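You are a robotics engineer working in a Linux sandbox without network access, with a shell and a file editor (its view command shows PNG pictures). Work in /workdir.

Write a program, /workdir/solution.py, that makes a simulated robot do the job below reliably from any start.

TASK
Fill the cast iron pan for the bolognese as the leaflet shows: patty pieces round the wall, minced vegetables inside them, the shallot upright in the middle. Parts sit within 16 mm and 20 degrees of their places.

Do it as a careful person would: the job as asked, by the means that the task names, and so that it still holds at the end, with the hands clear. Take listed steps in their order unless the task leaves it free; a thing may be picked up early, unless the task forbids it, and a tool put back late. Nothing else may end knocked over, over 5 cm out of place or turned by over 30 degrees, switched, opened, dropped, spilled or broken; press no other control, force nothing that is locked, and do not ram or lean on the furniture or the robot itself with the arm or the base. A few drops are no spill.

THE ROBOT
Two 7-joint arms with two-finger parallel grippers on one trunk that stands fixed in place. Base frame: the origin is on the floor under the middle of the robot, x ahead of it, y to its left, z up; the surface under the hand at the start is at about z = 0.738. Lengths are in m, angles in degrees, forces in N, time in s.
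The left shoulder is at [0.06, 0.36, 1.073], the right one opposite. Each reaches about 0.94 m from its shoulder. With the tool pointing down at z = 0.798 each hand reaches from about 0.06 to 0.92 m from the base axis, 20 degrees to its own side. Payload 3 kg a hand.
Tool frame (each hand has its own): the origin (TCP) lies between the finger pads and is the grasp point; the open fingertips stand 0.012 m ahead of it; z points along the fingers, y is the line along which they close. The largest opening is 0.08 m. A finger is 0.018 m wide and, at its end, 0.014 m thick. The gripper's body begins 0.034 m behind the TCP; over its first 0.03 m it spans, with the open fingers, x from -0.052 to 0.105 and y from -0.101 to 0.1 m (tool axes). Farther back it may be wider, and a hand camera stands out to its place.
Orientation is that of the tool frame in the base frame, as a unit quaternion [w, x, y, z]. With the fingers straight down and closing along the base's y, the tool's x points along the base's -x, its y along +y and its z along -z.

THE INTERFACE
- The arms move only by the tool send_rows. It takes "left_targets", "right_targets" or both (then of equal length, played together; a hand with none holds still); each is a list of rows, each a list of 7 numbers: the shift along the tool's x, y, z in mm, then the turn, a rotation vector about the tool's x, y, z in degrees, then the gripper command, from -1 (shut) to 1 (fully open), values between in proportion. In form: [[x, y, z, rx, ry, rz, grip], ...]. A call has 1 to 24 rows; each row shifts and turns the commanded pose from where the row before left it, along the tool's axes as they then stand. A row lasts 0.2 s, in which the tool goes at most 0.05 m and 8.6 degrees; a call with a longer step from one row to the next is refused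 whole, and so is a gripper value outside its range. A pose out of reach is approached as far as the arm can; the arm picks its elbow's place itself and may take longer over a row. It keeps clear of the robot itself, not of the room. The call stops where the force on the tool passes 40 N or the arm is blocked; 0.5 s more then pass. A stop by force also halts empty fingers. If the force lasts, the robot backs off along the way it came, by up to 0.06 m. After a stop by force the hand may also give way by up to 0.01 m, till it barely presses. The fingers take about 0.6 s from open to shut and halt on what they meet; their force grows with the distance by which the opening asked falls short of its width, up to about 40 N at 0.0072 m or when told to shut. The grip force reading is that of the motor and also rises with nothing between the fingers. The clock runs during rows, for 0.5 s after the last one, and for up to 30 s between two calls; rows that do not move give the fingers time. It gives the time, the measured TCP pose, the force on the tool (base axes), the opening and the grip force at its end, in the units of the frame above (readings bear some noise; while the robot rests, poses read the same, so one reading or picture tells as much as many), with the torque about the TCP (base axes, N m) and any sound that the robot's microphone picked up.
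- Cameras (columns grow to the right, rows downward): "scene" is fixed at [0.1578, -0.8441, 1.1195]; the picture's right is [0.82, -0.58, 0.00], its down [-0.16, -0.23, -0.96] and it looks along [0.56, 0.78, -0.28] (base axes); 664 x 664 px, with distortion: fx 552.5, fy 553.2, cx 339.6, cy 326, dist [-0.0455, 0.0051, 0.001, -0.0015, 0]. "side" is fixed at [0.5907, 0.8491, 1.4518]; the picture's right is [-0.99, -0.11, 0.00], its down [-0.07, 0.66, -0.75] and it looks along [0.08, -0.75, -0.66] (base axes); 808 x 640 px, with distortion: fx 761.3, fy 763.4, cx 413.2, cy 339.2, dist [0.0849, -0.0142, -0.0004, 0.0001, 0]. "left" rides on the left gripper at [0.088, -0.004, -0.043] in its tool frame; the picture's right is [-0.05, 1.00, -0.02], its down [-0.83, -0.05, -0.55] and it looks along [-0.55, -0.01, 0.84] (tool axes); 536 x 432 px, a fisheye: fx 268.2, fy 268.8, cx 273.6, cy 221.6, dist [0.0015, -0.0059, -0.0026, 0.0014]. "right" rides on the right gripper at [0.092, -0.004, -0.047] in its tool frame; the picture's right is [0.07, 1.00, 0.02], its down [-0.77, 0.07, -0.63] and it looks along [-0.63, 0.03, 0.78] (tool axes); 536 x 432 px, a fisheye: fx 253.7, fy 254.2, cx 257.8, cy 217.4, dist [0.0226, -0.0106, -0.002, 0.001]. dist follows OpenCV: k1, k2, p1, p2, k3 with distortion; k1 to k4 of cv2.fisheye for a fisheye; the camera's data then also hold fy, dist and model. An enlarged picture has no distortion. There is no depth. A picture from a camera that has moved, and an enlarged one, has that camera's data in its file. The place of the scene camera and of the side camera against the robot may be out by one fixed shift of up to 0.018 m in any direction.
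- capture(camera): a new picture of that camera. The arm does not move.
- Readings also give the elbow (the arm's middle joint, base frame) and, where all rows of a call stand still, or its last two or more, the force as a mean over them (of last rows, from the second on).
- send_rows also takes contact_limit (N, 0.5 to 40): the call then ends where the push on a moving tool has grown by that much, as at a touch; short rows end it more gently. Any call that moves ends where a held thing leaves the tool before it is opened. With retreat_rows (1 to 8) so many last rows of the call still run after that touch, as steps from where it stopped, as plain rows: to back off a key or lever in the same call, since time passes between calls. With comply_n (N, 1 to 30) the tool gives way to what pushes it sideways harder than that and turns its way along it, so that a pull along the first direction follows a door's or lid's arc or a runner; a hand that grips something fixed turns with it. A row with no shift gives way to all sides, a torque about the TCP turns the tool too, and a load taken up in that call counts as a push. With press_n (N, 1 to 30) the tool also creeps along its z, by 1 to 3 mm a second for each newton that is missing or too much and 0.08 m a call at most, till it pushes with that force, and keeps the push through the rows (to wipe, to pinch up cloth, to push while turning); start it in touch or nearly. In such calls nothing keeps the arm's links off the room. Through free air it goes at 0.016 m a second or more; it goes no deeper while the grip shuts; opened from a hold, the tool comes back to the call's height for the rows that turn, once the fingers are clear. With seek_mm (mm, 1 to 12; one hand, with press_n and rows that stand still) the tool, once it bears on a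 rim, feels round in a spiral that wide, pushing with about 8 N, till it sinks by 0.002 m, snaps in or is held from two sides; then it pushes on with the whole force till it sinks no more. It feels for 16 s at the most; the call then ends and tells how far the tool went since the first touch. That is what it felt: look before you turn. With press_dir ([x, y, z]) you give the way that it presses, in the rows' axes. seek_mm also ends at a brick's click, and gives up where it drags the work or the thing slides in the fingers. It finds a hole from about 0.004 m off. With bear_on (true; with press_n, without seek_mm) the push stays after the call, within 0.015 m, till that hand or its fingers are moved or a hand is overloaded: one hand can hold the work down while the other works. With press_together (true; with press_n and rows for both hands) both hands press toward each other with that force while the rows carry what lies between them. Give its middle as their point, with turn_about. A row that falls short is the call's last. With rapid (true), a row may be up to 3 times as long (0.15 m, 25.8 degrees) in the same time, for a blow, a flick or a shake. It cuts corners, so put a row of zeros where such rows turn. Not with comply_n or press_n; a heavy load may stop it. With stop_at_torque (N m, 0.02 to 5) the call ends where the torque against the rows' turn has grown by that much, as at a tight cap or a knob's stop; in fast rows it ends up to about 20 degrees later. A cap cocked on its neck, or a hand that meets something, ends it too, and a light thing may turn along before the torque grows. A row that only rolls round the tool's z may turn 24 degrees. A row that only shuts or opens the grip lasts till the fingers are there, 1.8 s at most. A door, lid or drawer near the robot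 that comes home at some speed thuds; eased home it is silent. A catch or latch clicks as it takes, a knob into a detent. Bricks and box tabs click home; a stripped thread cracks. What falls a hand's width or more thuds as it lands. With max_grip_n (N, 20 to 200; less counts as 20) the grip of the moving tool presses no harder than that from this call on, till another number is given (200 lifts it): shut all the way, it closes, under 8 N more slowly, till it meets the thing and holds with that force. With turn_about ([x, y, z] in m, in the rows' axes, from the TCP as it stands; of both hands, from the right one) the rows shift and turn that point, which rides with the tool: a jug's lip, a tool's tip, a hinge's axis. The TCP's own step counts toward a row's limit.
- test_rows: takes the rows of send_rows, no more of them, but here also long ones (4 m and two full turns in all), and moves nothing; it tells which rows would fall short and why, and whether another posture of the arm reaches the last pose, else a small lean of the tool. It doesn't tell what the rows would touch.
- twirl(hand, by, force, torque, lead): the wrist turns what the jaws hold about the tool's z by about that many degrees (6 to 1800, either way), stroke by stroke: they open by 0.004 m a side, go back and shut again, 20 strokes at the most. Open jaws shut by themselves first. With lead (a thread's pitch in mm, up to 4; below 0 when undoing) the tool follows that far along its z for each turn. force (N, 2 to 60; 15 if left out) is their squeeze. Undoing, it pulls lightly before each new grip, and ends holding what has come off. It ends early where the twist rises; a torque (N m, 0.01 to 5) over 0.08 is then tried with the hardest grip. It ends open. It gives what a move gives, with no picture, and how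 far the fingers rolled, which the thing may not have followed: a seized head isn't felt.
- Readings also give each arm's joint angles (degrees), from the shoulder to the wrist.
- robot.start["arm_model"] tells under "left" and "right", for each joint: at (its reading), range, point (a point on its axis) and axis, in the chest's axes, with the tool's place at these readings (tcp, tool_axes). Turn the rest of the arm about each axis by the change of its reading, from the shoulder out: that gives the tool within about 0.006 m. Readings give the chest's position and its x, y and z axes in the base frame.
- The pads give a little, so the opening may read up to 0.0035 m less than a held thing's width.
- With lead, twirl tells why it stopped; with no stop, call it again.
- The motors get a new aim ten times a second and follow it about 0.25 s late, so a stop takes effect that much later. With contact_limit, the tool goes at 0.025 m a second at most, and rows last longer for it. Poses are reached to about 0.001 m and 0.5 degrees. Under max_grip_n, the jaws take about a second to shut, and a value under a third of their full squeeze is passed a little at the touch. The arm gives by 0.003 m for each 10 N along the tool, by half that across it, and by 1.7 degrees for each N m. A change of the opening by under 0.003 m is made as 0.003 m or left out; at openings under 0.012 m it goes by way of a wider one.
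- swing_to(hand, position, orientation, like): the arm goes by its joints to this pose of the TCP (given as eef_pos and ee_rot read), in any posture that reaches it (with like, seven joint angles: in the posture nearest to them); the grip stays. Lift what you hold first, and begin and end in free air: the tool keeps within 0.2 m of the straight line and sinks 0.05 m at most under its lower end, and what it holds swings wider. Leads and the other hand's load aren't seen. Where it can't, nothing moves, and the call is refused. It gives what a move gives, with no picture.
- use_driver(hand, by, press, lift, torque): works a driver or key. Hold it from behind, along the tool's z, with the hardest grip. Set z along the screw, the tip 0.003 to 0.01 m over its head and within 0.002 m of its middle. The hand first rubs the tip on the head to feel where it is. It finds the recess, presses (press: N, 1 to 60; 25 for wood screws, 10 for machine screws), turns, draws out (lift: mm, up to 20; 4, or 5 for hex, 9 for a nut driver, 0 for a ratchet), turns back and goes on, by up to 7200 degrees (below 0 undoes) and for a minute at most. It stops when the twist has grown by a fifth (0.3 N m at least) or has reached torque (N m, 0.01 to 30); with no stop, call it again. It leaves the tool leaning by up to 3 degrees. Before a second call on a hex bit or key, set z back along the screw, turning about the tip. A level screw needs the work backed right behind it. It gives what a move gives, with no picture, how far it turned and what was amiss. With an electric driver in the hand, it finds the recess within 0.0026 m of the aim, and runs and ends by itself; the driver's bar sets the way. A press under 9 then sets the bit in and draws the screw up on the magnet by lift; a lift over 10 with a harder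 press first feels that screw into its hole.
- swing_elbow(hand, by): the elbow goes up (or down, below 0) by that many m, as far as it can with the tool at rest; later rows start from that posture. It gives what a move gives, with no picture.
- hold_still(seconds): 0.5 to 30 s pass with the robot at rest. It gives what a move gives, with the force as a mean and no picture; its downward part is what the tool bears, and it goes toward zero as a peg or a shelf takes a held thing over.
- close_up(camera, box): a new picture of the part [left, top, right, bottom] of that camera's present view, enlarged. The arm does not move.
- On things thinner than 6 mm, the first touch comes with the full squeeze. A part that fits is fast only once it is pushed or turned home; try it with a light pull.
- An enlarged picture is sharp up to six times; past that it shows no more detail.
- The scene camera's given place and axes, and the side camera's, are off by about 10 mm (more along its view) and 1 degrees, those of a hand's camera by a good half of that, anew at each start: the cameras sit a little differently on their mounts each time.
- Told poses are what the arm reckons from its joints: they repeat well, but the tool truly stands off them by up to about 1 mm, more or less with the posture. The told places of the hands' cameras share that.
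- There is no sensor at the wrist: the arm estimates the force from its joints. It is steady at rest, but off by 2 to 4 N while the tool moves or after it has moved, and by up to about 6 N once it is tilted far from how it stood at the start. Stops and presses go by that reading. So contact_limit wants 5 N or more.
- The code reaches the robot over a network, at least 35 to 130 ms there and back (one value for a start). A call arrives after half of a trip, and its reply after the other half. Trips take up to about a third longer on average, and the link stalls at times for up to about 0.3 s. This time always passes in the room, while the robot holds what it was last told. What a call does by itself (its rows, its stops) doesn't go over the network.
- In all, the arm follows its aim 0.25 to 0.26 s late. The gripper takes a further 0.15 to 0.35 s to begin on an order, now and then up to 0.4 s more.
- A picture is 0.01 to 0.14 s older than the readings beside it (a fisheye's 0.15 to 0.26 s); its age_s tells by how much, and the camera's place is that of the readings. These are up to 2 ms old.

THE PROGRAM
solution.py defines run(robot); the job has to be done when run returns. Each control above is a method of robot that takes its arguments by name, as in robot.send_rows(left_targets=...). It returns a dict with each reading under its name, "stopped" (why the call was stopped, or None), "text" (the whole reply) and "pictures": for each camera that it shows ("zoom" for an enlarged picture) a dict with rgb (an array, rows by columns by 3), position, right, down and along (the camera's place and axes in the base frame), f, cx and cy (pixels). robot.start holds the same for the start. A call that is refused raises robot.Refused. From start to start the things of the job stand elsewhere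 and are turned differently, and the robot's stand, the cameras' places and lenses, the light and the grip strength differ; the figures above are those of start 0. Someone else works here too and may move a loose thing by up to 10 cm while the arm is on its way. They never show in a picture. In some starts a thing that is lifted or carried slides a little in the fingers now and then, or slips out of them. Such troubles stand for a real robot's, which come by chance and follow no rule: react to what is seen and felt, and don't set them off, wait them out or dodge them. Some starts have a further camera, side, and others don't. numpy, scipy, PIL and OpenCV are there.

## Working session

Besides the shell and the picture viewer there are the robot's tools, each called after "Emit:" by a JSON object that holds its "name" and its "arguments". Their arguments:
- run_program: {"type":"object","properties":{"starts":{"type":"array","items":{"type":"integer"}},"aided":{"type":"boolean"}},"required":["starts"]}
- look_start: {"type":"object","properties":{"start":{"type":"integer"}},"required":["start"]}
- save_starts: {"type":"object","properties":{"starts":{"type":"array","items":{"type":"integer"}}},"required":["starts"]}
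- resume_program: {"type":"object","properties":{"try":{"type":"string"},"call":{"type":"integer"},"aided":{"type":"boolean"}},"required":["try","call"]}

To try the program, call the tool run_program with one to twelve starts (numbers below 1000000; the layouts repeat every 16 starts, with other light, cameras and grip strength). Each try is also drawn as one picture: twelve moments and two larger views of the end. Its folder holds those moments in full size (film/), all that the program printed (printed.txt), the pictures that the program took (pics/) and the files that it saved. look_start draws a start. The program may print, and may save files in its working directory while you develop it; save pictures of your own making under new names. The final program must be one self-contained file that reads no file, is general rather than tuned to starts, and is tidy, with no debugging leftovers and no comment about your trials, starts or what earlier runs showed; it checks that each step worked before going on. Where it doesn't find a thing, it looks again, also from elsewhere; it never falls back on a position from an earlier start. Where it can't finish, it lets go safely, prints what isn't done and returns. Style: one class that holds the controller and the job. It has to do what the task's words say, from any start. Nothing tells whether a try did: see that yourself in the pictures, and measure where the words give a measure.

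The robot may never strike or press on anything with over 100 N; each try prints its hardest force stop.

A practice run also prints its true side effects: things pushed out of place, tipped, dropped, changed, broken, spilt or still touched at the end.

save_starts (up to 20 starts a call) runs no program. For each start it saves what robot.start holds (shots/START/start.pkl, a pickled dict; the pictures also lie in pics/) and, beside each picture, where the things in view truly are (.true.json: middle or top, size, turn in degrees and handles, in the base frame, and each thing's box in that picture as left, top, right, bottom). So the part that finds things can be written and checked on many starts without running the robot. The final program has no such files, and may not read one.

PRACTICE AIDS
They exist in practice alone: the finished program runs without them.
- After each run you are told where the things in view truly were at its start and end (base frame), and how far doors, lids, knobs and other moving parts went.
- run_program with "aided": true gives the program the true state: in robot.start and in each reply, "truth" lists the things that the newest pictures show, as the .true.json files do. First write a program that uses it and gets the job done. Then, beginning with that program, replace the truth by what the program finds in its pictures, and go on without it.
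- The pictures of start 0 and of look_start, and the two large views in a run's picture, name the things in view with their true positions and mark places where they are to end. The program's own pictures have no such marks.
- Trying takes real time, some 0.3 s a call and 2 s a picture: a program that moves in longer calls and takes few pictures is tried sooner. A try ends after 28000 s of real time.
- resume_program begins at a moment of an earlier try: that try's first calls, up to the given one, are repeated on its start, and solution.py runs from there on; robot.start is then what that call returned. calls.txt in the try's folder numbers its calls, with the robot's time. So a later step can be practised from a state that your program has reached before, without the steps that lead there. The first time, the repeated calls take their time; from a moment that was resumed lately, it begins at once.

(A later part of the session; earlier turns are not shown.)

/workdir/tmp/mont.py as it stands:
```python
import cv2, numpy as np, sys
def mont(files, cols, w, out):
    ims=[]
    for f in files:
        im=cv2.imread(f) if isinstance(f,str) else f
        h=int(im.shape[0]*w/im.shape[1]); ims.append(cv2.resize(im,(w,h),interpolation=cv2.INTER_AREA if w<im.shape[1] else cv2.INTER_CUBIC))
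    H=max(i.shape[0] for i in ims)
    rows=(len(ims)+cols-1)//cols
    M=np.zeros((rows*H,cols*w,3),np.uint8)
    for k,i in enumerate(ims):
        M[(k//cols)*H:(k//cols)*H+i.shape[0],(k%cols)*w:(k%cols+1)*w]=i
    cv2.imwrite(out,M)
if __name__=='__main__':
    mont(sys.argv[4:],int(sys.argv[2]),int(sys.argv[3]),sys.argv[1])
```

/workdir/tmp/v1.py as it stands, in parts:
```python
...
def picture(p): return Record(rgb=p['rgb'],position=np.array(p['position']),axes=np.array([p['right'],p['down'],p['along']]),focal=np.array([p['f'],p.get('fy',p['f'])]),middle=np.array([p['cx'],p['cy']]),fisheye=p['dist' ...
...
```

```bash
cd /workdir; cp solution.py tmp/collect2.py; mkdir -p parts; cat > parts/a_head.py <<'E'
"""Fill the cast iron pan as the leaflet shows.

The hand cameras find the pan, the leaflet and the food in stereo pairs. Each piece is taken
with a light pinch, set down on its place and looked at again. Lengths are in m and angles in
degrees, unless a name says otherwise.
"""
from types import SimpleNamespace as Record

import cv2
import numpy as np
from scipy.ndimage import gaussian_filter
from scipy.optimize import least_squares
from scipy.spatial.transform import Rotation

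UP = np.array([0.0, 0.0, 1.0])
FLAT = np.array([1.0, 1.0, 0.0])
SIDE = {"right": -1, "left": 1}

# The leaflet's steps: kind, distance from the middle in pan radii, angle from a handle.
STEPS = (
    [("patty", 0.685, angle) for angle in range(0, 360, 72)],
    [("patty", 0.685, angle) for angle in range(36, 360, 72)],
    [(kind, 0.315, 60 * i) for i, kind in enumerate(("carrot", "celery", "onion") * 2)],
    [("shallot", 0.0, 0)],
)

# Outlines of the food about its upright axis: (radius, height) in pan radii.
DRUM = np.array([(0, -1), (0.85, -1), (1, -0.6), (1, 0.6), (0.85, 1), (0, 1)])
BULB = np.array([(0, -1), (0.5, -1), (0.85, -0.66), (0.97, -0.3), (1, 0.1), (0.9, 0.3),
                 (0.15, 1), (0, 1)])
OUTLINES = {"patty": DRUM * (0.143, 0.082), "shallot": BULB * (0.12, 0.177),
            **dict.fromkeys(("carrot", "celery", "onion"), DRUM * (0.107, 0.075))}

# Hue range and saturation range of the food in log chromaticity, against the white boards.
COLOURS = {"patty": ((-35, 14), (0.18, 1.3)), "shallot": ((10, 55), (0.35, 2.0)),
           "carrot": ((-75, -22), (0.9, 4.0)), "celery": ((-130, -88), (0.5, 4.0)),
           "onion": ((-180, 180), (0.0, 0.24))}

RIM_HEIGHT = 0.414      # in pan radii
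PAN_BOTTOM = 0.005
BOARD_TOP = 0.010


def unit(v):
    return v / np.linalg.norm(v, axis=-1, keepdims=True)


def heading(angle):
    """Level unit vectors at these angles from the base's x."""
    angle = np.radians(angle)
    return np.stack([np.cos(angle), np.sin(angle), np.zeros_like(angle)], -1)


def bearing(v):
    return np.degrees(np.arctan2(v[..., 1], v[..., 0]))


def apart(a, b):
    """Distance as seen from above."""
    return np.linalg.norm((a - b)[..., :2], axis=-1)


def tilt(axis):
    return np.degrees(np.arccos(np.clip(axis[2], -1, 1)))


def tilting(axis):
    """Rotation vector that takes the vertical to this axis."""
    return heading(bearing(axis) + 90) * np.radians(tilt(axis))


def attitude(yaw, lean):
    """Fingers down, leant about the closing line (camera up), then turned about the vertical."""
    angles = np.stack(np.broadcast_arrays(yaw, 180 + lean), -1)
    return Rotation.from_euler("ZY", angles, degrees=True)


def blur(image, sigma):
    return cv2.GaussianBlur(image.astype(np.float32), (0, 0), sigma)


def grown(mask, pixels):
    """The mask widened by so many pixels, or narrowed if they are below 0."""
    disc = cv2.getStructuringElement(cv2.MORPH_ELLIPSE, (2 * round(abs(pixels)) + 1,) * 2)
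    return (cv2.dilate if pixels > 0 else cv2.erode)(mask.astype(np.uint8), disc) > 0


class Setback(Exception):
    """A step did not work out."""


class PanFiller:
    """The controller of both arms and the job."""

    def __init__(self, robot):
        self.robot = robot
        self.state = robot.start
        self.grip = dict.fromkeys(SIDE, 1.0)
        self.mount_error = {hand: np.zeros(6) for hand in SIDE}
        self.white = {}
        self.table = 0.738
        self.pan = None
        self.leaflet = None
        self.pieces = []

E
cat > parts/c_vision.py <<'E'
    # ---------------------------------------------------------------- pictures

    @staticmethod
    def remounted(view, error):
        """The view with its camera shifted and turned on its bracket."""
        axes = Rotation.from_rotvec(error[3:]).as_matrix() @ view.axes
        return Record(**{**vars(view), "eye": view.eye + error[:3] @ view.axes, "axes": axes})

    @staticmethod
    def as_view(picture):
        return Record(
            rgb=picture["rgb"].astype(np.float32), eye=np.array(picture["position"]),
            axes=np.array([picture[key] for key in ("right", "down", "along")]),
            focal=np.array([picture["f"], picture.get("fy", picture["f"])]),
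            middle=np.array([picture["cx"], picture["cy"]]),
            fisheye=picture["dist"] if picture.get("model") == "fisheye" else None)

    @staticmethod
    def project(view, points):
        local = (points - view.eye) @ view.axes.T
        slope = local[..., :2] / np.maximum(local[..., 2:], 1e-3)
        if view.fisheye is not None:
            radius = np.linalg.norm(slope, axis=-1, keepdims=True) + 1e-9
            angle = np.arctan(radius)
            slope = slope * angle * np.polyval([*view.fisheye[::-1], 1], angle ** 2) / radius
        return np.clip(slope * view.focal + view.middle, -5000, 5000).astype(np.float32)

    def hand_view(self, hand, picture, finger_margin):
        """A hand camera's picture, with a mask of what the fingers leave free."""
        view = self.remounted(self.as_view(picture), self.mount_error[hand])
        view.free = np.ones(view.rgb.shape[:2], np.uint8)
        position, rotation = self.pose(hand)
        signs = np.array(list(np.ndindex(2, 2, 2))) * 2 - 1
        for middle, half in self.hand_boxes(self.opening(hand))[:3]:
            for mirror in ((1, 1, 1), (1, -1, 1)):
                corners = rotation.apply((middle + signs * (half + finger_margin)) * mirror)
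                pixels = self.project(view, position + corners).astype(np.int32)
                cv2.fillConvexPoly(view.free, cv2.convexHull(pixels), 0)
        return view

    def plan_view(self, view, middle, half, step, angle=0.0):
        """The picture redrawn on a level square, its columns running along that angle."""
        axes = heading(np.array([angle, angle + 90]))
        ticks = np.arange(-half, half, step)
        points = middle + ticks[None, :, None] * axes[0] + ticks[:, None, None] * axes[1]
        pixels = self.project(view, points)
        rgb = cv2.remap(view.rgb, pixels, None, cv2.INTER_LINEAR, borderMode=cv2.BORDER_REPLICATE)
        seen = cv2.remap(view.free, pixels, None, cv2.INTER_NEAREST) > 0
        return Record(rgb=rgb, seen=seen, points=points, axes=axes, step=step, eye=view.eye)

    @staticmethod
    def on_plan(plan, points):
        """Where these points show in a plan view, in its pixels."""
        corner, rays = plan.points[0, 0], points - plan.eye
        hits = plan.eye + rays * (corner[2] - plan.eye[2]) / rays[..., 2:]
        return (hits - corner) @ plan.axes.T / plan.step

    @staticmethod
    def detail(plan, widest):
        """Fine structure of a plan view, free of its brightness."""
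        grey = np.log(plan.rgb.mean(-1) + 0.15 * plan.rgb.mean() + 2)
        return np.clip(128 + 160 * (blur(grey, 0.7) - blur(grey, widest)), 0, 255).astype(np.uint8)

    @staticmethod
    def chroma(rgb):
        level = np.log(rgb + 0.02 * rgb.max(-1, keepdims=True) + 1)
        return level[..., [0, 2]] - level[..., [1]]

    def matches(self, first, second):
        """The same corners in two plan views, as points on their plane."""
        images = [self.detail(plan, 12) for plan in (first, second)]
        shared = grown(first.seen & second.seen, -12).astype(np.uint8)
        here = cv2.goodFeaturesToTrack(blur(images[0], 1.2), 120, 0.02, 7, mask=shared, blockSize=9)
        if here is None:
            return np.zeros((2, 0, 3))
        window = dict(winSize=(25, 25), maxLevel=3)
        there, found, _ = cv2.calcOpticalFlowPyrLK(*images, here, None, **window)
        back, refound, _ = cv2.calcOpticalFlowPyrLK(*images[::-1], there, None, **window)
        good = (found & refound > 0) & (np.linalg.norm(here - back, axis=-1) < 0.5)
        return first.points[0, 0] + np.array([here[good], there[good]]) @ first.axes * first.step

    def fit_mount(self, views):
        """The bracket error that makes views taken from one spot agree."""
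        middle = views[0].eye * FLAT + (self.table + 0.025) * UP
        error = np.zeros(6)

        def disagreement(guess, pairs):
            gaps = []
            for pair in pairs:
                hits = []
                for view, rays in pair:
                    view = self.remounted(view, guess)
                    rays = rays @ view.axes
                    hits.append(view.eye + rays * (middle[2] - view.eye[2]) / rays[:, 2:])
                gaps.append((hits[0] - hits[1])[:, :2].ravel())
            return 1000 * np.concatenate(gaps)

        for loss in ("soft_l1", "cauchy", "cauchy"):
            moved = [self.remounted(view, error) for view in views]
            plans = [self.plan_view(view, middle, 0.24, 0.001) for view in moved]
            pairs = [[(views[i], (points - moved[i].eye) @ moved[i].axes.T)
                      for i, points in zip((0, k), self.matches(plans[0], plans[k]))]
                     for k in range(1, len(views))]
            if sum(len(pair[0][1]) >= 8 for pair in pairs) < 2:
                raise Setback("too little in view to calibrate a hand camera")
            fit = least_squares(disagreement, error, args=(pairs,), loss=loss, f_scale=0.5,
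                                x_scale=0.01)
            error = fit.x
        if np.median(abs(fit.fun)) > 0.8:
            raise Setback("a hand camera's calibration does not fit")
        return error

    def stereo(self, views, middle, half, step):
        """Plan views of a pair, and the point in space that each pixel of the first shows."""
        baseline = views[1].eye - views[0].eye
        first, second = plans = [self.plan_view(view, middle, half, step, bearing(baseline))
                                 for view in views]
        images = [self.detail(plan, 6) for plan in plans]
        matcher = cv2.StereoSGBM_create(
            -48, 128, 5, P1=200, P2=1000, disp12MaxDiff=1, preFilterCap=63, uniquenessRatio=10,
            speckleWindowSize=150, speckleRange=1, mode=cv2.STEREO_SGBM_MODE_HH)
        padded = [np.pad(image, ((0, 0), (80, 48)), constant_values=128) for image in images]
        shift = matcher.compute(*padded)[:, 80:-48].astype(np.float32) / 16
        rows, columns = np.indices(shift.shape, np.float32)
        warped = cv2.remap(images[1], columns - shift, rows, cv2.INTER_LINEAR)
        seen = cv2.remap(second.seen.astype(np.uint8), columns - shift, rows, cv2.INTER_NEAREST)
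        a, b = (image - blur(image, 3) for image in (images[0], warped))
        likeness = blur(a * b, 3) / np.sqrt(blur(a * a, 3) * blur(b * b, 3) + 16)
        sure = (likeness > 0.5) & (shift > -48) & first.seen & (seen > 0)
        span = np.linalg.norm(baseline)
        depth = span / np.maximum(span + shift * step, 0.1 * span)
        points = first.eye + (first.points - first.eye) * depth[..., None]
        return Record(plans=plans, points=points, sure=sure, step=step)

    # ---------------------------------------------------------------- pan and leaflet

    def rim_level(self, radius):
        return self.table + RIM_HEIGHT * radius

    def redness(self, view, points):
        """Log of the red channel at rows and columns of points (the iron has least); NaN unseen."""
        pixels = self.project(view, points)
        red = np.log(blur(view.rgb[..., 0], 0.7) + 0.15 * view.rgb[..., 0].mean() + 1)
        seen = cv2.remap(view.free, pixels, None, cv2.INTER_NEAREST) > 0
        return np.where(seen, cv2.remap(red, pixels, None, cv2.INTER_LINEAR), np.nan)

    def spot_pan(self, view):
        """Rough middle and radius of the best dark circle of a pan's size."""
        step = 0.003
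        plan = self.plan_view(view, np.array([0.68, 0, self.rim_level(0.14)]), 0.54, step)
        red = self.redness(view, plan.points)
        slopes = [np.clip(np.nan_to_num(slope), -0.15, 0.15) for slope in np.gradient(blur(red, 1))]
        offsets = np.indices((121, 121)) - 60.0
        distance = np.hypot(*offsets) + 1e-9
        found = []
        for radius in np.arange(0.12, 0.166, 0.004):
            ring = abs(distance - radius / step) < 1.5
            score = sum(cv2.filter2D(slope, -1, ring * offset / distance / ring.sum())
                        for slope, offset in zip(slopes, offsets))
            score[abs(plan.points[..., 0] - 0.68) > 0.25] = 0
            found.append((score.max(), plan.points.reshape(-1, 3)[score.argmax()], radius))
        return max(found, key=lambda circle: circle[0])[1:]

    def rim_points(self, view, middle, radius, reach):
        """Edge points near a supposed rim, for the directions in which it is in view."""
        spokes = heading(np.arange(0, 360, 2.0))
        middle = middle * FLAT + (self.rim_level(radius) - 0.002) * UP
        radii = radius + np.arange(-reach, reach, 0.0005)
        red = self.redness(view, middle + spokes[:, None] * radii[:, None])
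        rise = red[:, 6:] - red[:, :-6]
        usable = ~np.isnan(rise).any(1) & (spokes @ (view.eye - middle) < radius)
        return middle + spokes[usable] * radii[3 + rise[usable].argmax(1), None]

    def fit_pan(self, view):
        """The pan's middle, radius and handle angle in a view from above."""
        middle, radius = self.spot_pan(view)
        for reach in (0.02, 0.01, 0.008):
            edge = self.rim_points(view, middle, radius, reach)
            if len(edge) < 70:
                raise Setback("the pan is not in view")
            fit = least_squares(lambda x: 1000 * (apart(edge[:, :2], x[:2]) - x[2]),
                                [*middle[:2], radius], loss="cauchy", f_scale=100 * reach)
            middle, radius = fit.x * FLAT, fit.x[2]
        if np.mean(abs(fit.fun) < 1.5) < 0.55:
            raise Setback("the pan's rim is not found")
        angles = np.arange(0, 360, 0.5)
        spokes = heading(angles)[:, None] * radius * np.arange(1.06, 1.3, 0.01)[:, None]
        red = self.redness(view, middle + (self.rim_level(radius) - 0.006) * UP + spokes)
        red = np.tile(np.nan_to_num(red, nan=np.nanmedian(red)), (3, 1))
        bars = cv2.morphologyEx(blur(red, 1), cv2.MORPH_BLACKHAT, np.ones((21, 13), np.uint8))
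        return Record(middle=middle, radius=radius, bars=bars[720:1440],red=red[720:1440],inl=np.mean(abs(fit.fun) < 1.5))

E
cat > parts/d_pieces.py <<'E'
    # ---------------------------------------------------------------- food

    def outline(self, kind):
        return OUTLINES[kind] * self.pan.radius

    def surface(self, piece):
        """Points on rings round a piece."""
        radii, heights = self.outline(piece.kind)[1:-1].T[..., None, None]
        ring = Rotation.from_rotvec(tilting(piece.axis)).apply(heading(np.arange(0, 360, 20.0)))
        return (piece.middle + radii * ring + heights * piece.axis).reshape(-1, 3)

    def depth_outside(self, piece, points):
        """About how far these points lie outside a piece."""
        outline = self.outline(piece.kind)
        normals = unit(np.diff(outline, axis=0)) @ [[0, -1], [1, 0]]
        along = (points - piece.middle) @ piece.axis
        across = np.linalg.norm(points - piece.middle - along[:, None] * piece.axis, axis=1)
        return (np.c_[across, along] @ normals.T - (outline[1:] * normals).sum(1)).max(1)

    def silhouette(self, plan, piece):
        mask = np.zeros(plan.seen.shape, np.uint8)
        pixels = np.round(self.on_plan(plan, self.surface(piece))).astype(np.int32)
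        return cv2.fillConvexPoly(mask, cv2.convexHull(pixels), 1) > 0

    def in_view(self, scan, piece):
        for plan in scan.plans:
            pixels = self.on_plan(plan, self.surface(piece)).astype(int)
            if pixels.min() < 0 or pixels.max() >= len(plan.seen):
                return False
            if plan.seen[pixels[:, 1], pixels[:, 0]].mean() < 0.97:
                return False
        return True

    def describe(self, plan, white):
        """Give each pixel its chromaticity and a bin of colour and roughness."""
        plan.rgb = plan.rgb / white
        plan.chroma = self.chroma(blur(plan.rgb, 1.2))
        grey = plan.rgb.mean(-1)
        roughness = blur(abs(blur(grey, 0.8) - blur(grey, 2)), 1.5) / grey.mean()
        bins = np.dstack([(plan.chroma + (0.6, 1.6)) / (0.06, 0.08),
                          2.5 * np.log(roughness + 1e-6) + 14]).astype(int)
        plan.bins = np.ravel_multi_index(np.moveaxis(bins, -1, 0), (32, 30, 12), mode="clip")

    def contour(self, plan, piece):
        """Edge pixels of what looks like the inside of a supposed piece; None if nothing does."""
        mm = 0.001 / plan.step
        mask = self.silhouette(plan, piece)
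        left, top, width, height = cv2.boundingRect(mask.astype(np.uint8))
        corner = np.maximum(np.array([left, top]) - round(12 * mm), 0)
        window = np.s_[corner[1]:top + height + round(12 * mm),
                       corner[0]:left + width + round(12 * mm)]
        mask, bins = mask[window], plan.bins[window]

        def share(region):
            counts = np.bincount(bins[region], minlength=32 * 30 * 12) / (region.sum() + 1)
            return gaussian_filter(counts.reshape(32, 30, 12), 0.8).ravel()[bins] + 1e-7

        inside, outside = share(grown(mask, -2 * mm)), share(~grown(mask, 3 * mm))
        alike = (blur(inside / (inside + outside), mm) > 0.5) & grown(mask, 6 * mm)
        alike = grown(grown(alike | grown(mask, -8 * mm), -6 * mm), 6 * mm)
        edges, _ = cv2.findContours(alike.astype(np.uint8), cv2.RETR_EXTERNAL,
                                    cv2.CHAIN_APPROX_SIMPLE)
        return max(edges, key=cv2.contourArea)[:, 0] + corner if edges else None

    def fit_piece(self, scan, piece):
        """Fit a supposed piece to the stereo points and to its contour in both views."""
        spokes = heading(np.arange(0, 360, 15.0))[:, :2].T

        def shifted(x):
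            sideways = Rotation.from_rotvec(tilting(piece.axis)).apply([*x[3:], 0])
            return Record(kind=piece.kind, middle=piece.middle + x[:3] / 1000,
                          axis=unit(piece.axis + sideways / 20))

        def misfits_mm(x):
            guess = shifted(x)
            surface = self.surface(guess)
            extents = [(self.on_plan(plan, surface) @ spokes).max(0) for plan in scan.plans]
            return np.r_[1000 * scan.step * (np.ravel(extents) - seen_extents),
                         1000 * self.depth_outside(guess, points), 0.1 * x]

        for tolerance in (3.0, 1.5, 1.0):
            contours = [self.contour(plan, piece) for plan in scan.plans]
            if any(contour is None for contour in contours):
                return None
            seen_extents = np.ravel([(contour @ spokes).max(0) for contour in contours])
            core = grown(self.silhouette(scan.plans[0], piece), -0.002 / scan.step)
            points = scan.points[core & scan.sure]
            points = points[::core.sum() // 150 + 1]
            fit = least_squares(misfits_mm, np.zeros(5), loss="cauchy", f_scale=tolerance,
                                x_scale=5.0, max_nfev=8)
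            piece = shifted(fit.x)
        misfits = np.minimum(abs(fit.fun[:-5]), 4)
        piece.edge = misfits[:len(seen_extents)].mean()
        piece.depth = misfits[len(seen_extents):].sum() / (len(points) + 1)
        piece.cover = np.sum(misfits[len(seen_extents):] < 2.5) / 150
        piece.colour = self.colour_misfit(piece.kind, scan.plans[0].rgb[core])
        piece.foot = self.surface(piece)[:, 2].min() - self.table
        bare = 0 if piece.kind == "shallot" else 6 * max(0, 0.45 - piece.cover)
        unsupported = min(200 * max(0, abs(piece.foot - BOARD_TOP / 2) - 0.009), 1.0 if piece.foot > 0 else 9)
        piece.doubt = piece.edge + 0.5 * piece.depth + piece.colour + bare + unsupported
        return piece

    def colour_misfit(self, kind, pixels):
        chroma = self.chroma(pixels.sum(0) / max(len(pixels), 1))
        hue, saturation = bearing(chroma), np.linalg.norm(chroma)
        hues, saturations = COLOURS[kind]
        return (abs(hue - np.clip(hue, *hues)) / 10
                + 4 * abs(np.log((np.clip(saturation, *saturations) + 0.1) / (saturation + 0.1))))

    def identify(self, scan, patch):
        """The piece that best explains what shows in this patch of the first view, if any."""
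        plan = scan.plans[0]
        points = scan.points[patch & scan.raised]
        kinds = [kind for kind in COLOURS if self.colour_misfit(kind, plan.rgb[patch]) < 1.2]
        best = None
        for axis in (UP, *heading(np.arange(0, 360, 60.0))):
            for kind in kinds:
                radius, half = self.outline(kind).max(0)
                if kind == "shallot":
                    middle = plan.points[patch].mean(0)
                elif len(points) > 10 and axis[1] >= 0:
                    middle = np.median(points, 0) - (half if axis[2] else radius) * UP
                else:
                    continue
                piece = self.fit_piece(scan, Record(kind=kind, middle=middle, axis=axis))
                if piece:
                    if kind != "shallot" and piece.axis[2] < 0:
                        piece.axis = -piece.axis
                    piece.doubt += 0.3 * (tilt(piece.axis) > 40)
                    if best is None or piece.doubt < best.doubt:
                        best = piece
            if best is None or not 1.7 < best.doubt < 5:
                break
        return best if best and best.doubt < 9 and self.in_view(scan, best) else None

    def find_pieces(self, scan, white):
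        """All the food that a scan shows."""
        for plan in scan.plans:
            self.describe(plan, white)
        plan = scan.plans[0]
        height = scan.points[..., 2] - self.table
        scan.raised = scan.sure & (height > 0.016) & (height < 0.065) & ~self.fixed(scan.points)
        red, blue = np.moveaxis(plan.chroma, -1, 0)
        purple = (red > 0.25) & (blue > 0.1 * red) & plan.seen & ~self.fixed(plan.points)
        promise = blur(scan.raised | purple, 0.007 / scan.step)
        pieces = []
        while promise.max() > 0.35:
            distance = apart(plan.points, plan.points.reshape(-1, 3)[promise.argmax()])
            promise[distance < 0.02] = 0
            piece = self.identify(scan, distance < 0.01)
            if piece and all(np.linalg.norm(piece.middle - p.middle) > 0.02 for p in pieces):
                pieces.append(piece)
                promise[grown(self.silhouette(plan, piece), 0.006 / scan.step)] = 0
        return pieces

E
cat > tmp/off.py <<'E'
import pickle,sys,numpy as np,cv2,glob,time
sys.path.insert(0,'/workdir/tmp')
from mont import mont
np.set_printoptions(suppress=True,precision=2,linewidth=170)
exec(''.join(open(f).read() for f in sorted(glob.glob('/workdir/parts/*.py'))))
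def load(s): return pickle.load(open(glob.glob(f'/workdir/runs/01[56]_start{s}/data.pkl')[0],'rb'))
FIX=pickle.load(open('/workdir/tmp/fix.pkl','rb'))
class Off(PanFiller):
    def __init__(s,n):
        s.d=load(n); PanFiller.__init__(s,Record(start=s.d['start'])); s.T=s.d['truth']; t=s.T[0]; s.table=t['centre'][2]-t['size'][2]/2
        s.true_pan=Record(middle=np.array(t['centre'])*FLAT,radius=min(t['size'][:2])/2,angle=t['yaw']); s.pan=s.true_pan
        for h in SIDE: s.mount_error[h]=FIX[n,h]
    def views(s,tag,h=None,margin=0.004):
        out=[]
        for l in s.d['log']:
            if l['tag']==tag and h in(None,l['hand']): s.state=l['state']; s.h=l['hand']; out.append(s.hand_view(l['hand'],l['pic'],margin))
        return out
    if not hasattr(PanFiller,'pose'):
        def pose(s,h): q=s.state[h+'_ee_rot']; return np.array(s.state[h+'_eef_pos']),Rotation.from_quat([*q[1:],q[0]])
        def opening(s,h): return s.state[h+'_gripper_width']
        def hand_boxes(s,w): return np.array([[(0,w/2+0.007,0.003),(0.009,0.007,0.0095)],[(0,w/2+0.0105,-0.0115),(0.0105,0.0105,0.005)],[(0,w/2+0.013,-0.027),(0.0105,0.013,0.0105)]])
def show(rgb): return (255*np.clip(rgb[...,::-1]/np.percentile(rgb,99.5),0,1)**0.8).astype(np.uint8).copy()
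E
cat > tmp/t7.py <<'E'
from off import *
ims=[]; acc=[]
for n in range(160,176):
    o=Off(n); out=[]
    for v in o.views('lookout')+o.views('pan'):
        try: p=o.fit_pan(v); out.append(f"{((p.middle-o.pan.middle)*1000)[:2].round(1)} {(p.radius-o.pan.radius)*1000:.1f} {p.inl:.2f}")
        except Setback as e: out.append(str(e)+str(((o.spot_pan(v)[0]-o.pan.middle)*1000)[:2].round()))
    print(n,' | '.join(out))
    b=np.roll(p.red,-int(round(o.pan.angle*2))+180,0); acc.append(b)
    if n%3==0: ims.append(cv2.normalize(b.T,None,0,255,cv2.NORM_MINMAX))
ims.append(cv2.normalize(np.mean(acc,0).T,None,0,255,cv2.NORM_MINMAX))
cv2.imwrite('m.png',cv2.resize(np.vstack(ims).astype(np.uint8),None,fx=2,fy=2))
a=np.mean(acc,0); a=(a[:360]+a[360:])/2; print(a[170:190].mean(0)); print(a[130:231:2,2:8].mean(1))
E
cd tmp; time python3 t7.py
```

```text
160 [ 0.1 -1. ] -2.4 0.87 | [-1.2 -1.9] -2.6 0.89 | [-0.8 -1. ] -1.9 0.91
161 [0.6 1.8] -1.6 0.79 | [0.8 1.1] -1.1 0.71 | [2.2 0.1] -2.6 0.72
162 [-1.3 -0.6] -2.2 0.79 | [-0.4 -0.2] -1.8 0.73 | [-0.6 -0. ] -1.4 0.74
163 [-1.8 -0.1] -2.5 0.89 | [-0.1 -0.2] -1.7 0.79 | [-0.1 -0.5] -2.6 0.89
164 [-1.4 -1.1] -1.4 0.94 | [-1.1 -0.4] -1.1 0.81 | [-0.6  0.3] -1.0 0.77
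165 [-1.4 -1. ] -2.4 0.86 | [-0.2  0.5] -1.7 0.74 | [-1.  -0.4] -2.4 0.72
166 [-0.5 -1.2] -1.4 0.90 | [ 0.1 -0.9] -0.9 0.78 | [-0.5 -0.5] -0.8 0.84
167 [2.2 0. ] -1.8 0.79 | [2.4 0.7] -1.8 0.78 | [2.3 0.8] -1.8 0.77
168 [-1.6 -0.6] -1.5 0.82 | [-1.2 -0.3] -1.3 0.84 | [-1.3 -0.3] -1.4 0.83
169 [-3.1 -1.1] -1.6 0.93 | [-2.5 -0.9] -1.5 0.76 | [0.3 0. ] -2.1 0.73
170 [-3.9 -1.1] -2.2 0.94 | [-2.3 -1. ] -1.7 0.96 | [-2.9 -0.7] -1.4 0.93
171 [ 0.8 -0.7] -1.1 0.91 | [ 0.3 -0.7] -0.9 0.98 | [ 0.3 -0.3] -1.0 0.96
172 [-0.5 -1. ] -0.9 0.89 | [-0.3 -0. ] -0.9 0.91 | [-0.4  0.4] -0.6 0.90
173 [-1.2 -2.2] -2.1 0.84 | [-0.4 -1.2] -1.9 0.89 | [-0.5 -0.9] -1.4 0.87
174 [-0.3 -1.4] -1.6 0.91 | [-1.1 -1.8] -1.8 0.92 | [ 0.1 -1. ] -1.4 0.93
175 [ 0.6 -1.7] -2.7 0.84 | [-1.  -1.7] -3.1 0.70 | [ 0.7 -0.9] -2.4 0.69
[4.52 4.54 4.56 4.57 4.58 4.58 4.57 4.54 4.4  4.09 3.68 3.36 3.28 3.38 3.49 3.51 3.56 3.83 4.18 4.43 4.57 4.62 4.65 4.66]
[4.52 4.52 4.51 4.5  4.49 4.48 4.49 4.49 4.49 4.48 4.37 4.07 3.77 3.59 3.57 3.87 4.33 4.54 4.58 4.58 4.58 4.57 4.57 4.56 4.56 4.56 4.56 4.56 4.57 4.57 4.58 4.58 4.58
 4.53 4.27 3.86 3.63 3.57 3.72 4.14 4.48 4.59 4.61 4.61 4.61 4.61 4.61 4.61 4.61 4.61 4.61]
real	0m8.276s
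user	0m7.332s
sys	0m0.684s
```

View /workdir/tmp/m.png

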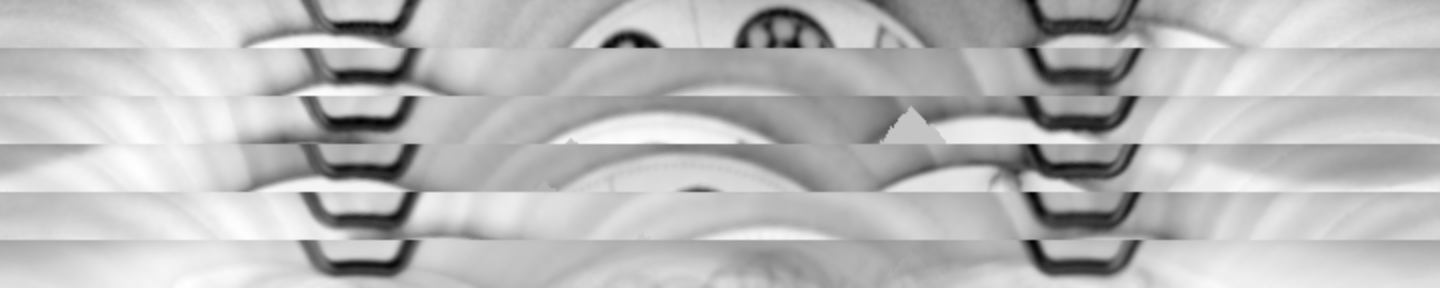

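```bash
cd /workdir; ls; ls parts tmp; cat parts/a_head.py
```

```text
parts
pics
runs
shots
solution.py
start0
tmp
parts:
a_head.py
c_vision.py
d_pieces.py

tmp:
a.png
b.png
collect.py
collect2.py
fix.pkl
leaf.py
lib0.py
m.png
mont.py
off.py
rec.py
shallot.pkl
t1.py
t2.py
t3.py
t4.py
t5.py
t6.py
t7.py
v1.py
v2.py
"""Fill the cast iron pan as the leaflet shows.

The hand cameras find the pan, the leaflet and the food in stereo pairs. Each piece is taken
with a light pinch, set down on its place and looked at again. Lengths are in m and angles in
degrees, unless a name says otherwise.
"""
from types import SimpleNamespace as Record

import cv2
import numpy as np
from scipy.ndimage import gaussian_filter
from scipy.optimize import least_squares
from scipy.spatial.transform import Rotation

UP = np.array([0.0, 0.0, 1.0])
FLAT = np.array([1.0, 1.0, 0.0])
SIDE = {"right": -1, "left": 1}

# The leaflet's steps: kind, distance from the middle in pan radii, angle from a handle.
STEPS = (
    [("patty", 0.685, angle) for angle in range(0, 360, 72)],
    [("patty", 0.685, angle) for angle in range(36, 360, 72)],
    [(kind, 0.315, 60 * i) for i, kind in enumerate(("carrot", "celery", "onion") * 2)],
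    [("shallot", 0.0, 0)],
)

# Outlines of the food about its upright axis: (radius, height) in pan radii.
DRUM = np.array([(0, -1), (0.85, -1), (1, -0.6), (1, 0.6), (0.85, 1), (0, 1)])
BULB = np.array([(0, -1), (0.5, -1), (0.85, -0.66), (0.97, -0.3), (1, 0.1), (0.9, 0.3),
                 (0.15, 1), (0, 1)])
OUTLINES = {"patty": DRUM * (0.143, 0.082), "shallot": BULB * (0.12, 0.177),
            **dict.fromkeys(("carrot", "celery", "onion"), DRUM * (0.107, 0.075))}

# Hue range and saturation range of the food in log chromaticity, against the white boards.
COLOURS = {"patty": ((-35, 14), (0.18, 1.3)), "shallot": ((10, 55), (0.35, 2.0)),
           "carrot": ((-75, -22), (0.9, 4.0)), "celery": ((-130, -88), (0.5, 4.0)),
           "onion": ((-180, 180), (0.0, 0.24))}

RIM_HEIGHT = 0.414      # in pan radii
PAN_BOTTOM = 0.005
BOARD_TOP = 0.010


def unit(v):
    return v / np.linalg.norm(v, axis=-1, keepdims=True)


def heading(angle):
    """Level unit vectors at these angles from the base's x."""
    angle = np.radians(angle)
    return np.stack([np.cos(angle), np.sin(angle), np.zeros_like(angle)], -1)


def bearing(v):
    return np.degrees(np.arctan2(v[..., 1], v[..., 0]))


def apart(a, b):
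    """Distance as seen from above."""
    return np.linalg.norm((a - b)[..., :2], axis=-1)


def tilt(axis):
    return np.degrees(np.arccos(np.clip(axis[2], -1, 1)))


def tilting(axis):
    """Rotation vector that takes the vertical to this axis."""
    return heading(bearing(axis) + 90) * np.radians(tilt(axis))


def attitude(yaw, lean):
    """Fingers down, leant about the closing line (camera up), then turned about the vertical."""
    angles = np.stack(np.broadcast_arrays(yaw, 180 + lean), -1)
    return Rotation.from_euler("ZY", angles, degrees=True)


def blur(image, sigma):
    return cv2.GaussianBlur(image.astype(np.float32), (0, 0), sigma)


def grown(mask, pixels):
    """The mask widened by so many pixels, or narrowed if they are below 0."""
    disc = cv2.getStructuringElement(cv2.MORPH_ELLIPSE, (2 * round(abs(pixels)) + 1,) * 2)
    return (cv2.dilate if pixels > 0 else cv2.erode)(mask.astype(np.uint8), disc) > 0


class Setback(Exception):
    """A step did not work out."""


class PanFiller:
    """The controller of both arms and the job."""

    def __init__(self, robot):
        self.robot = robot
        self.state = robot.start
        self.grip = dict.fromkeys(SIDE, 1.0)
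        self.mount_error = {hand: np.zeros(6) for hand in SIDE}
        self.white = {}
        self.table = 0.738
        self.pan = None
        self.leaflet = None
        self.pieces = []
```

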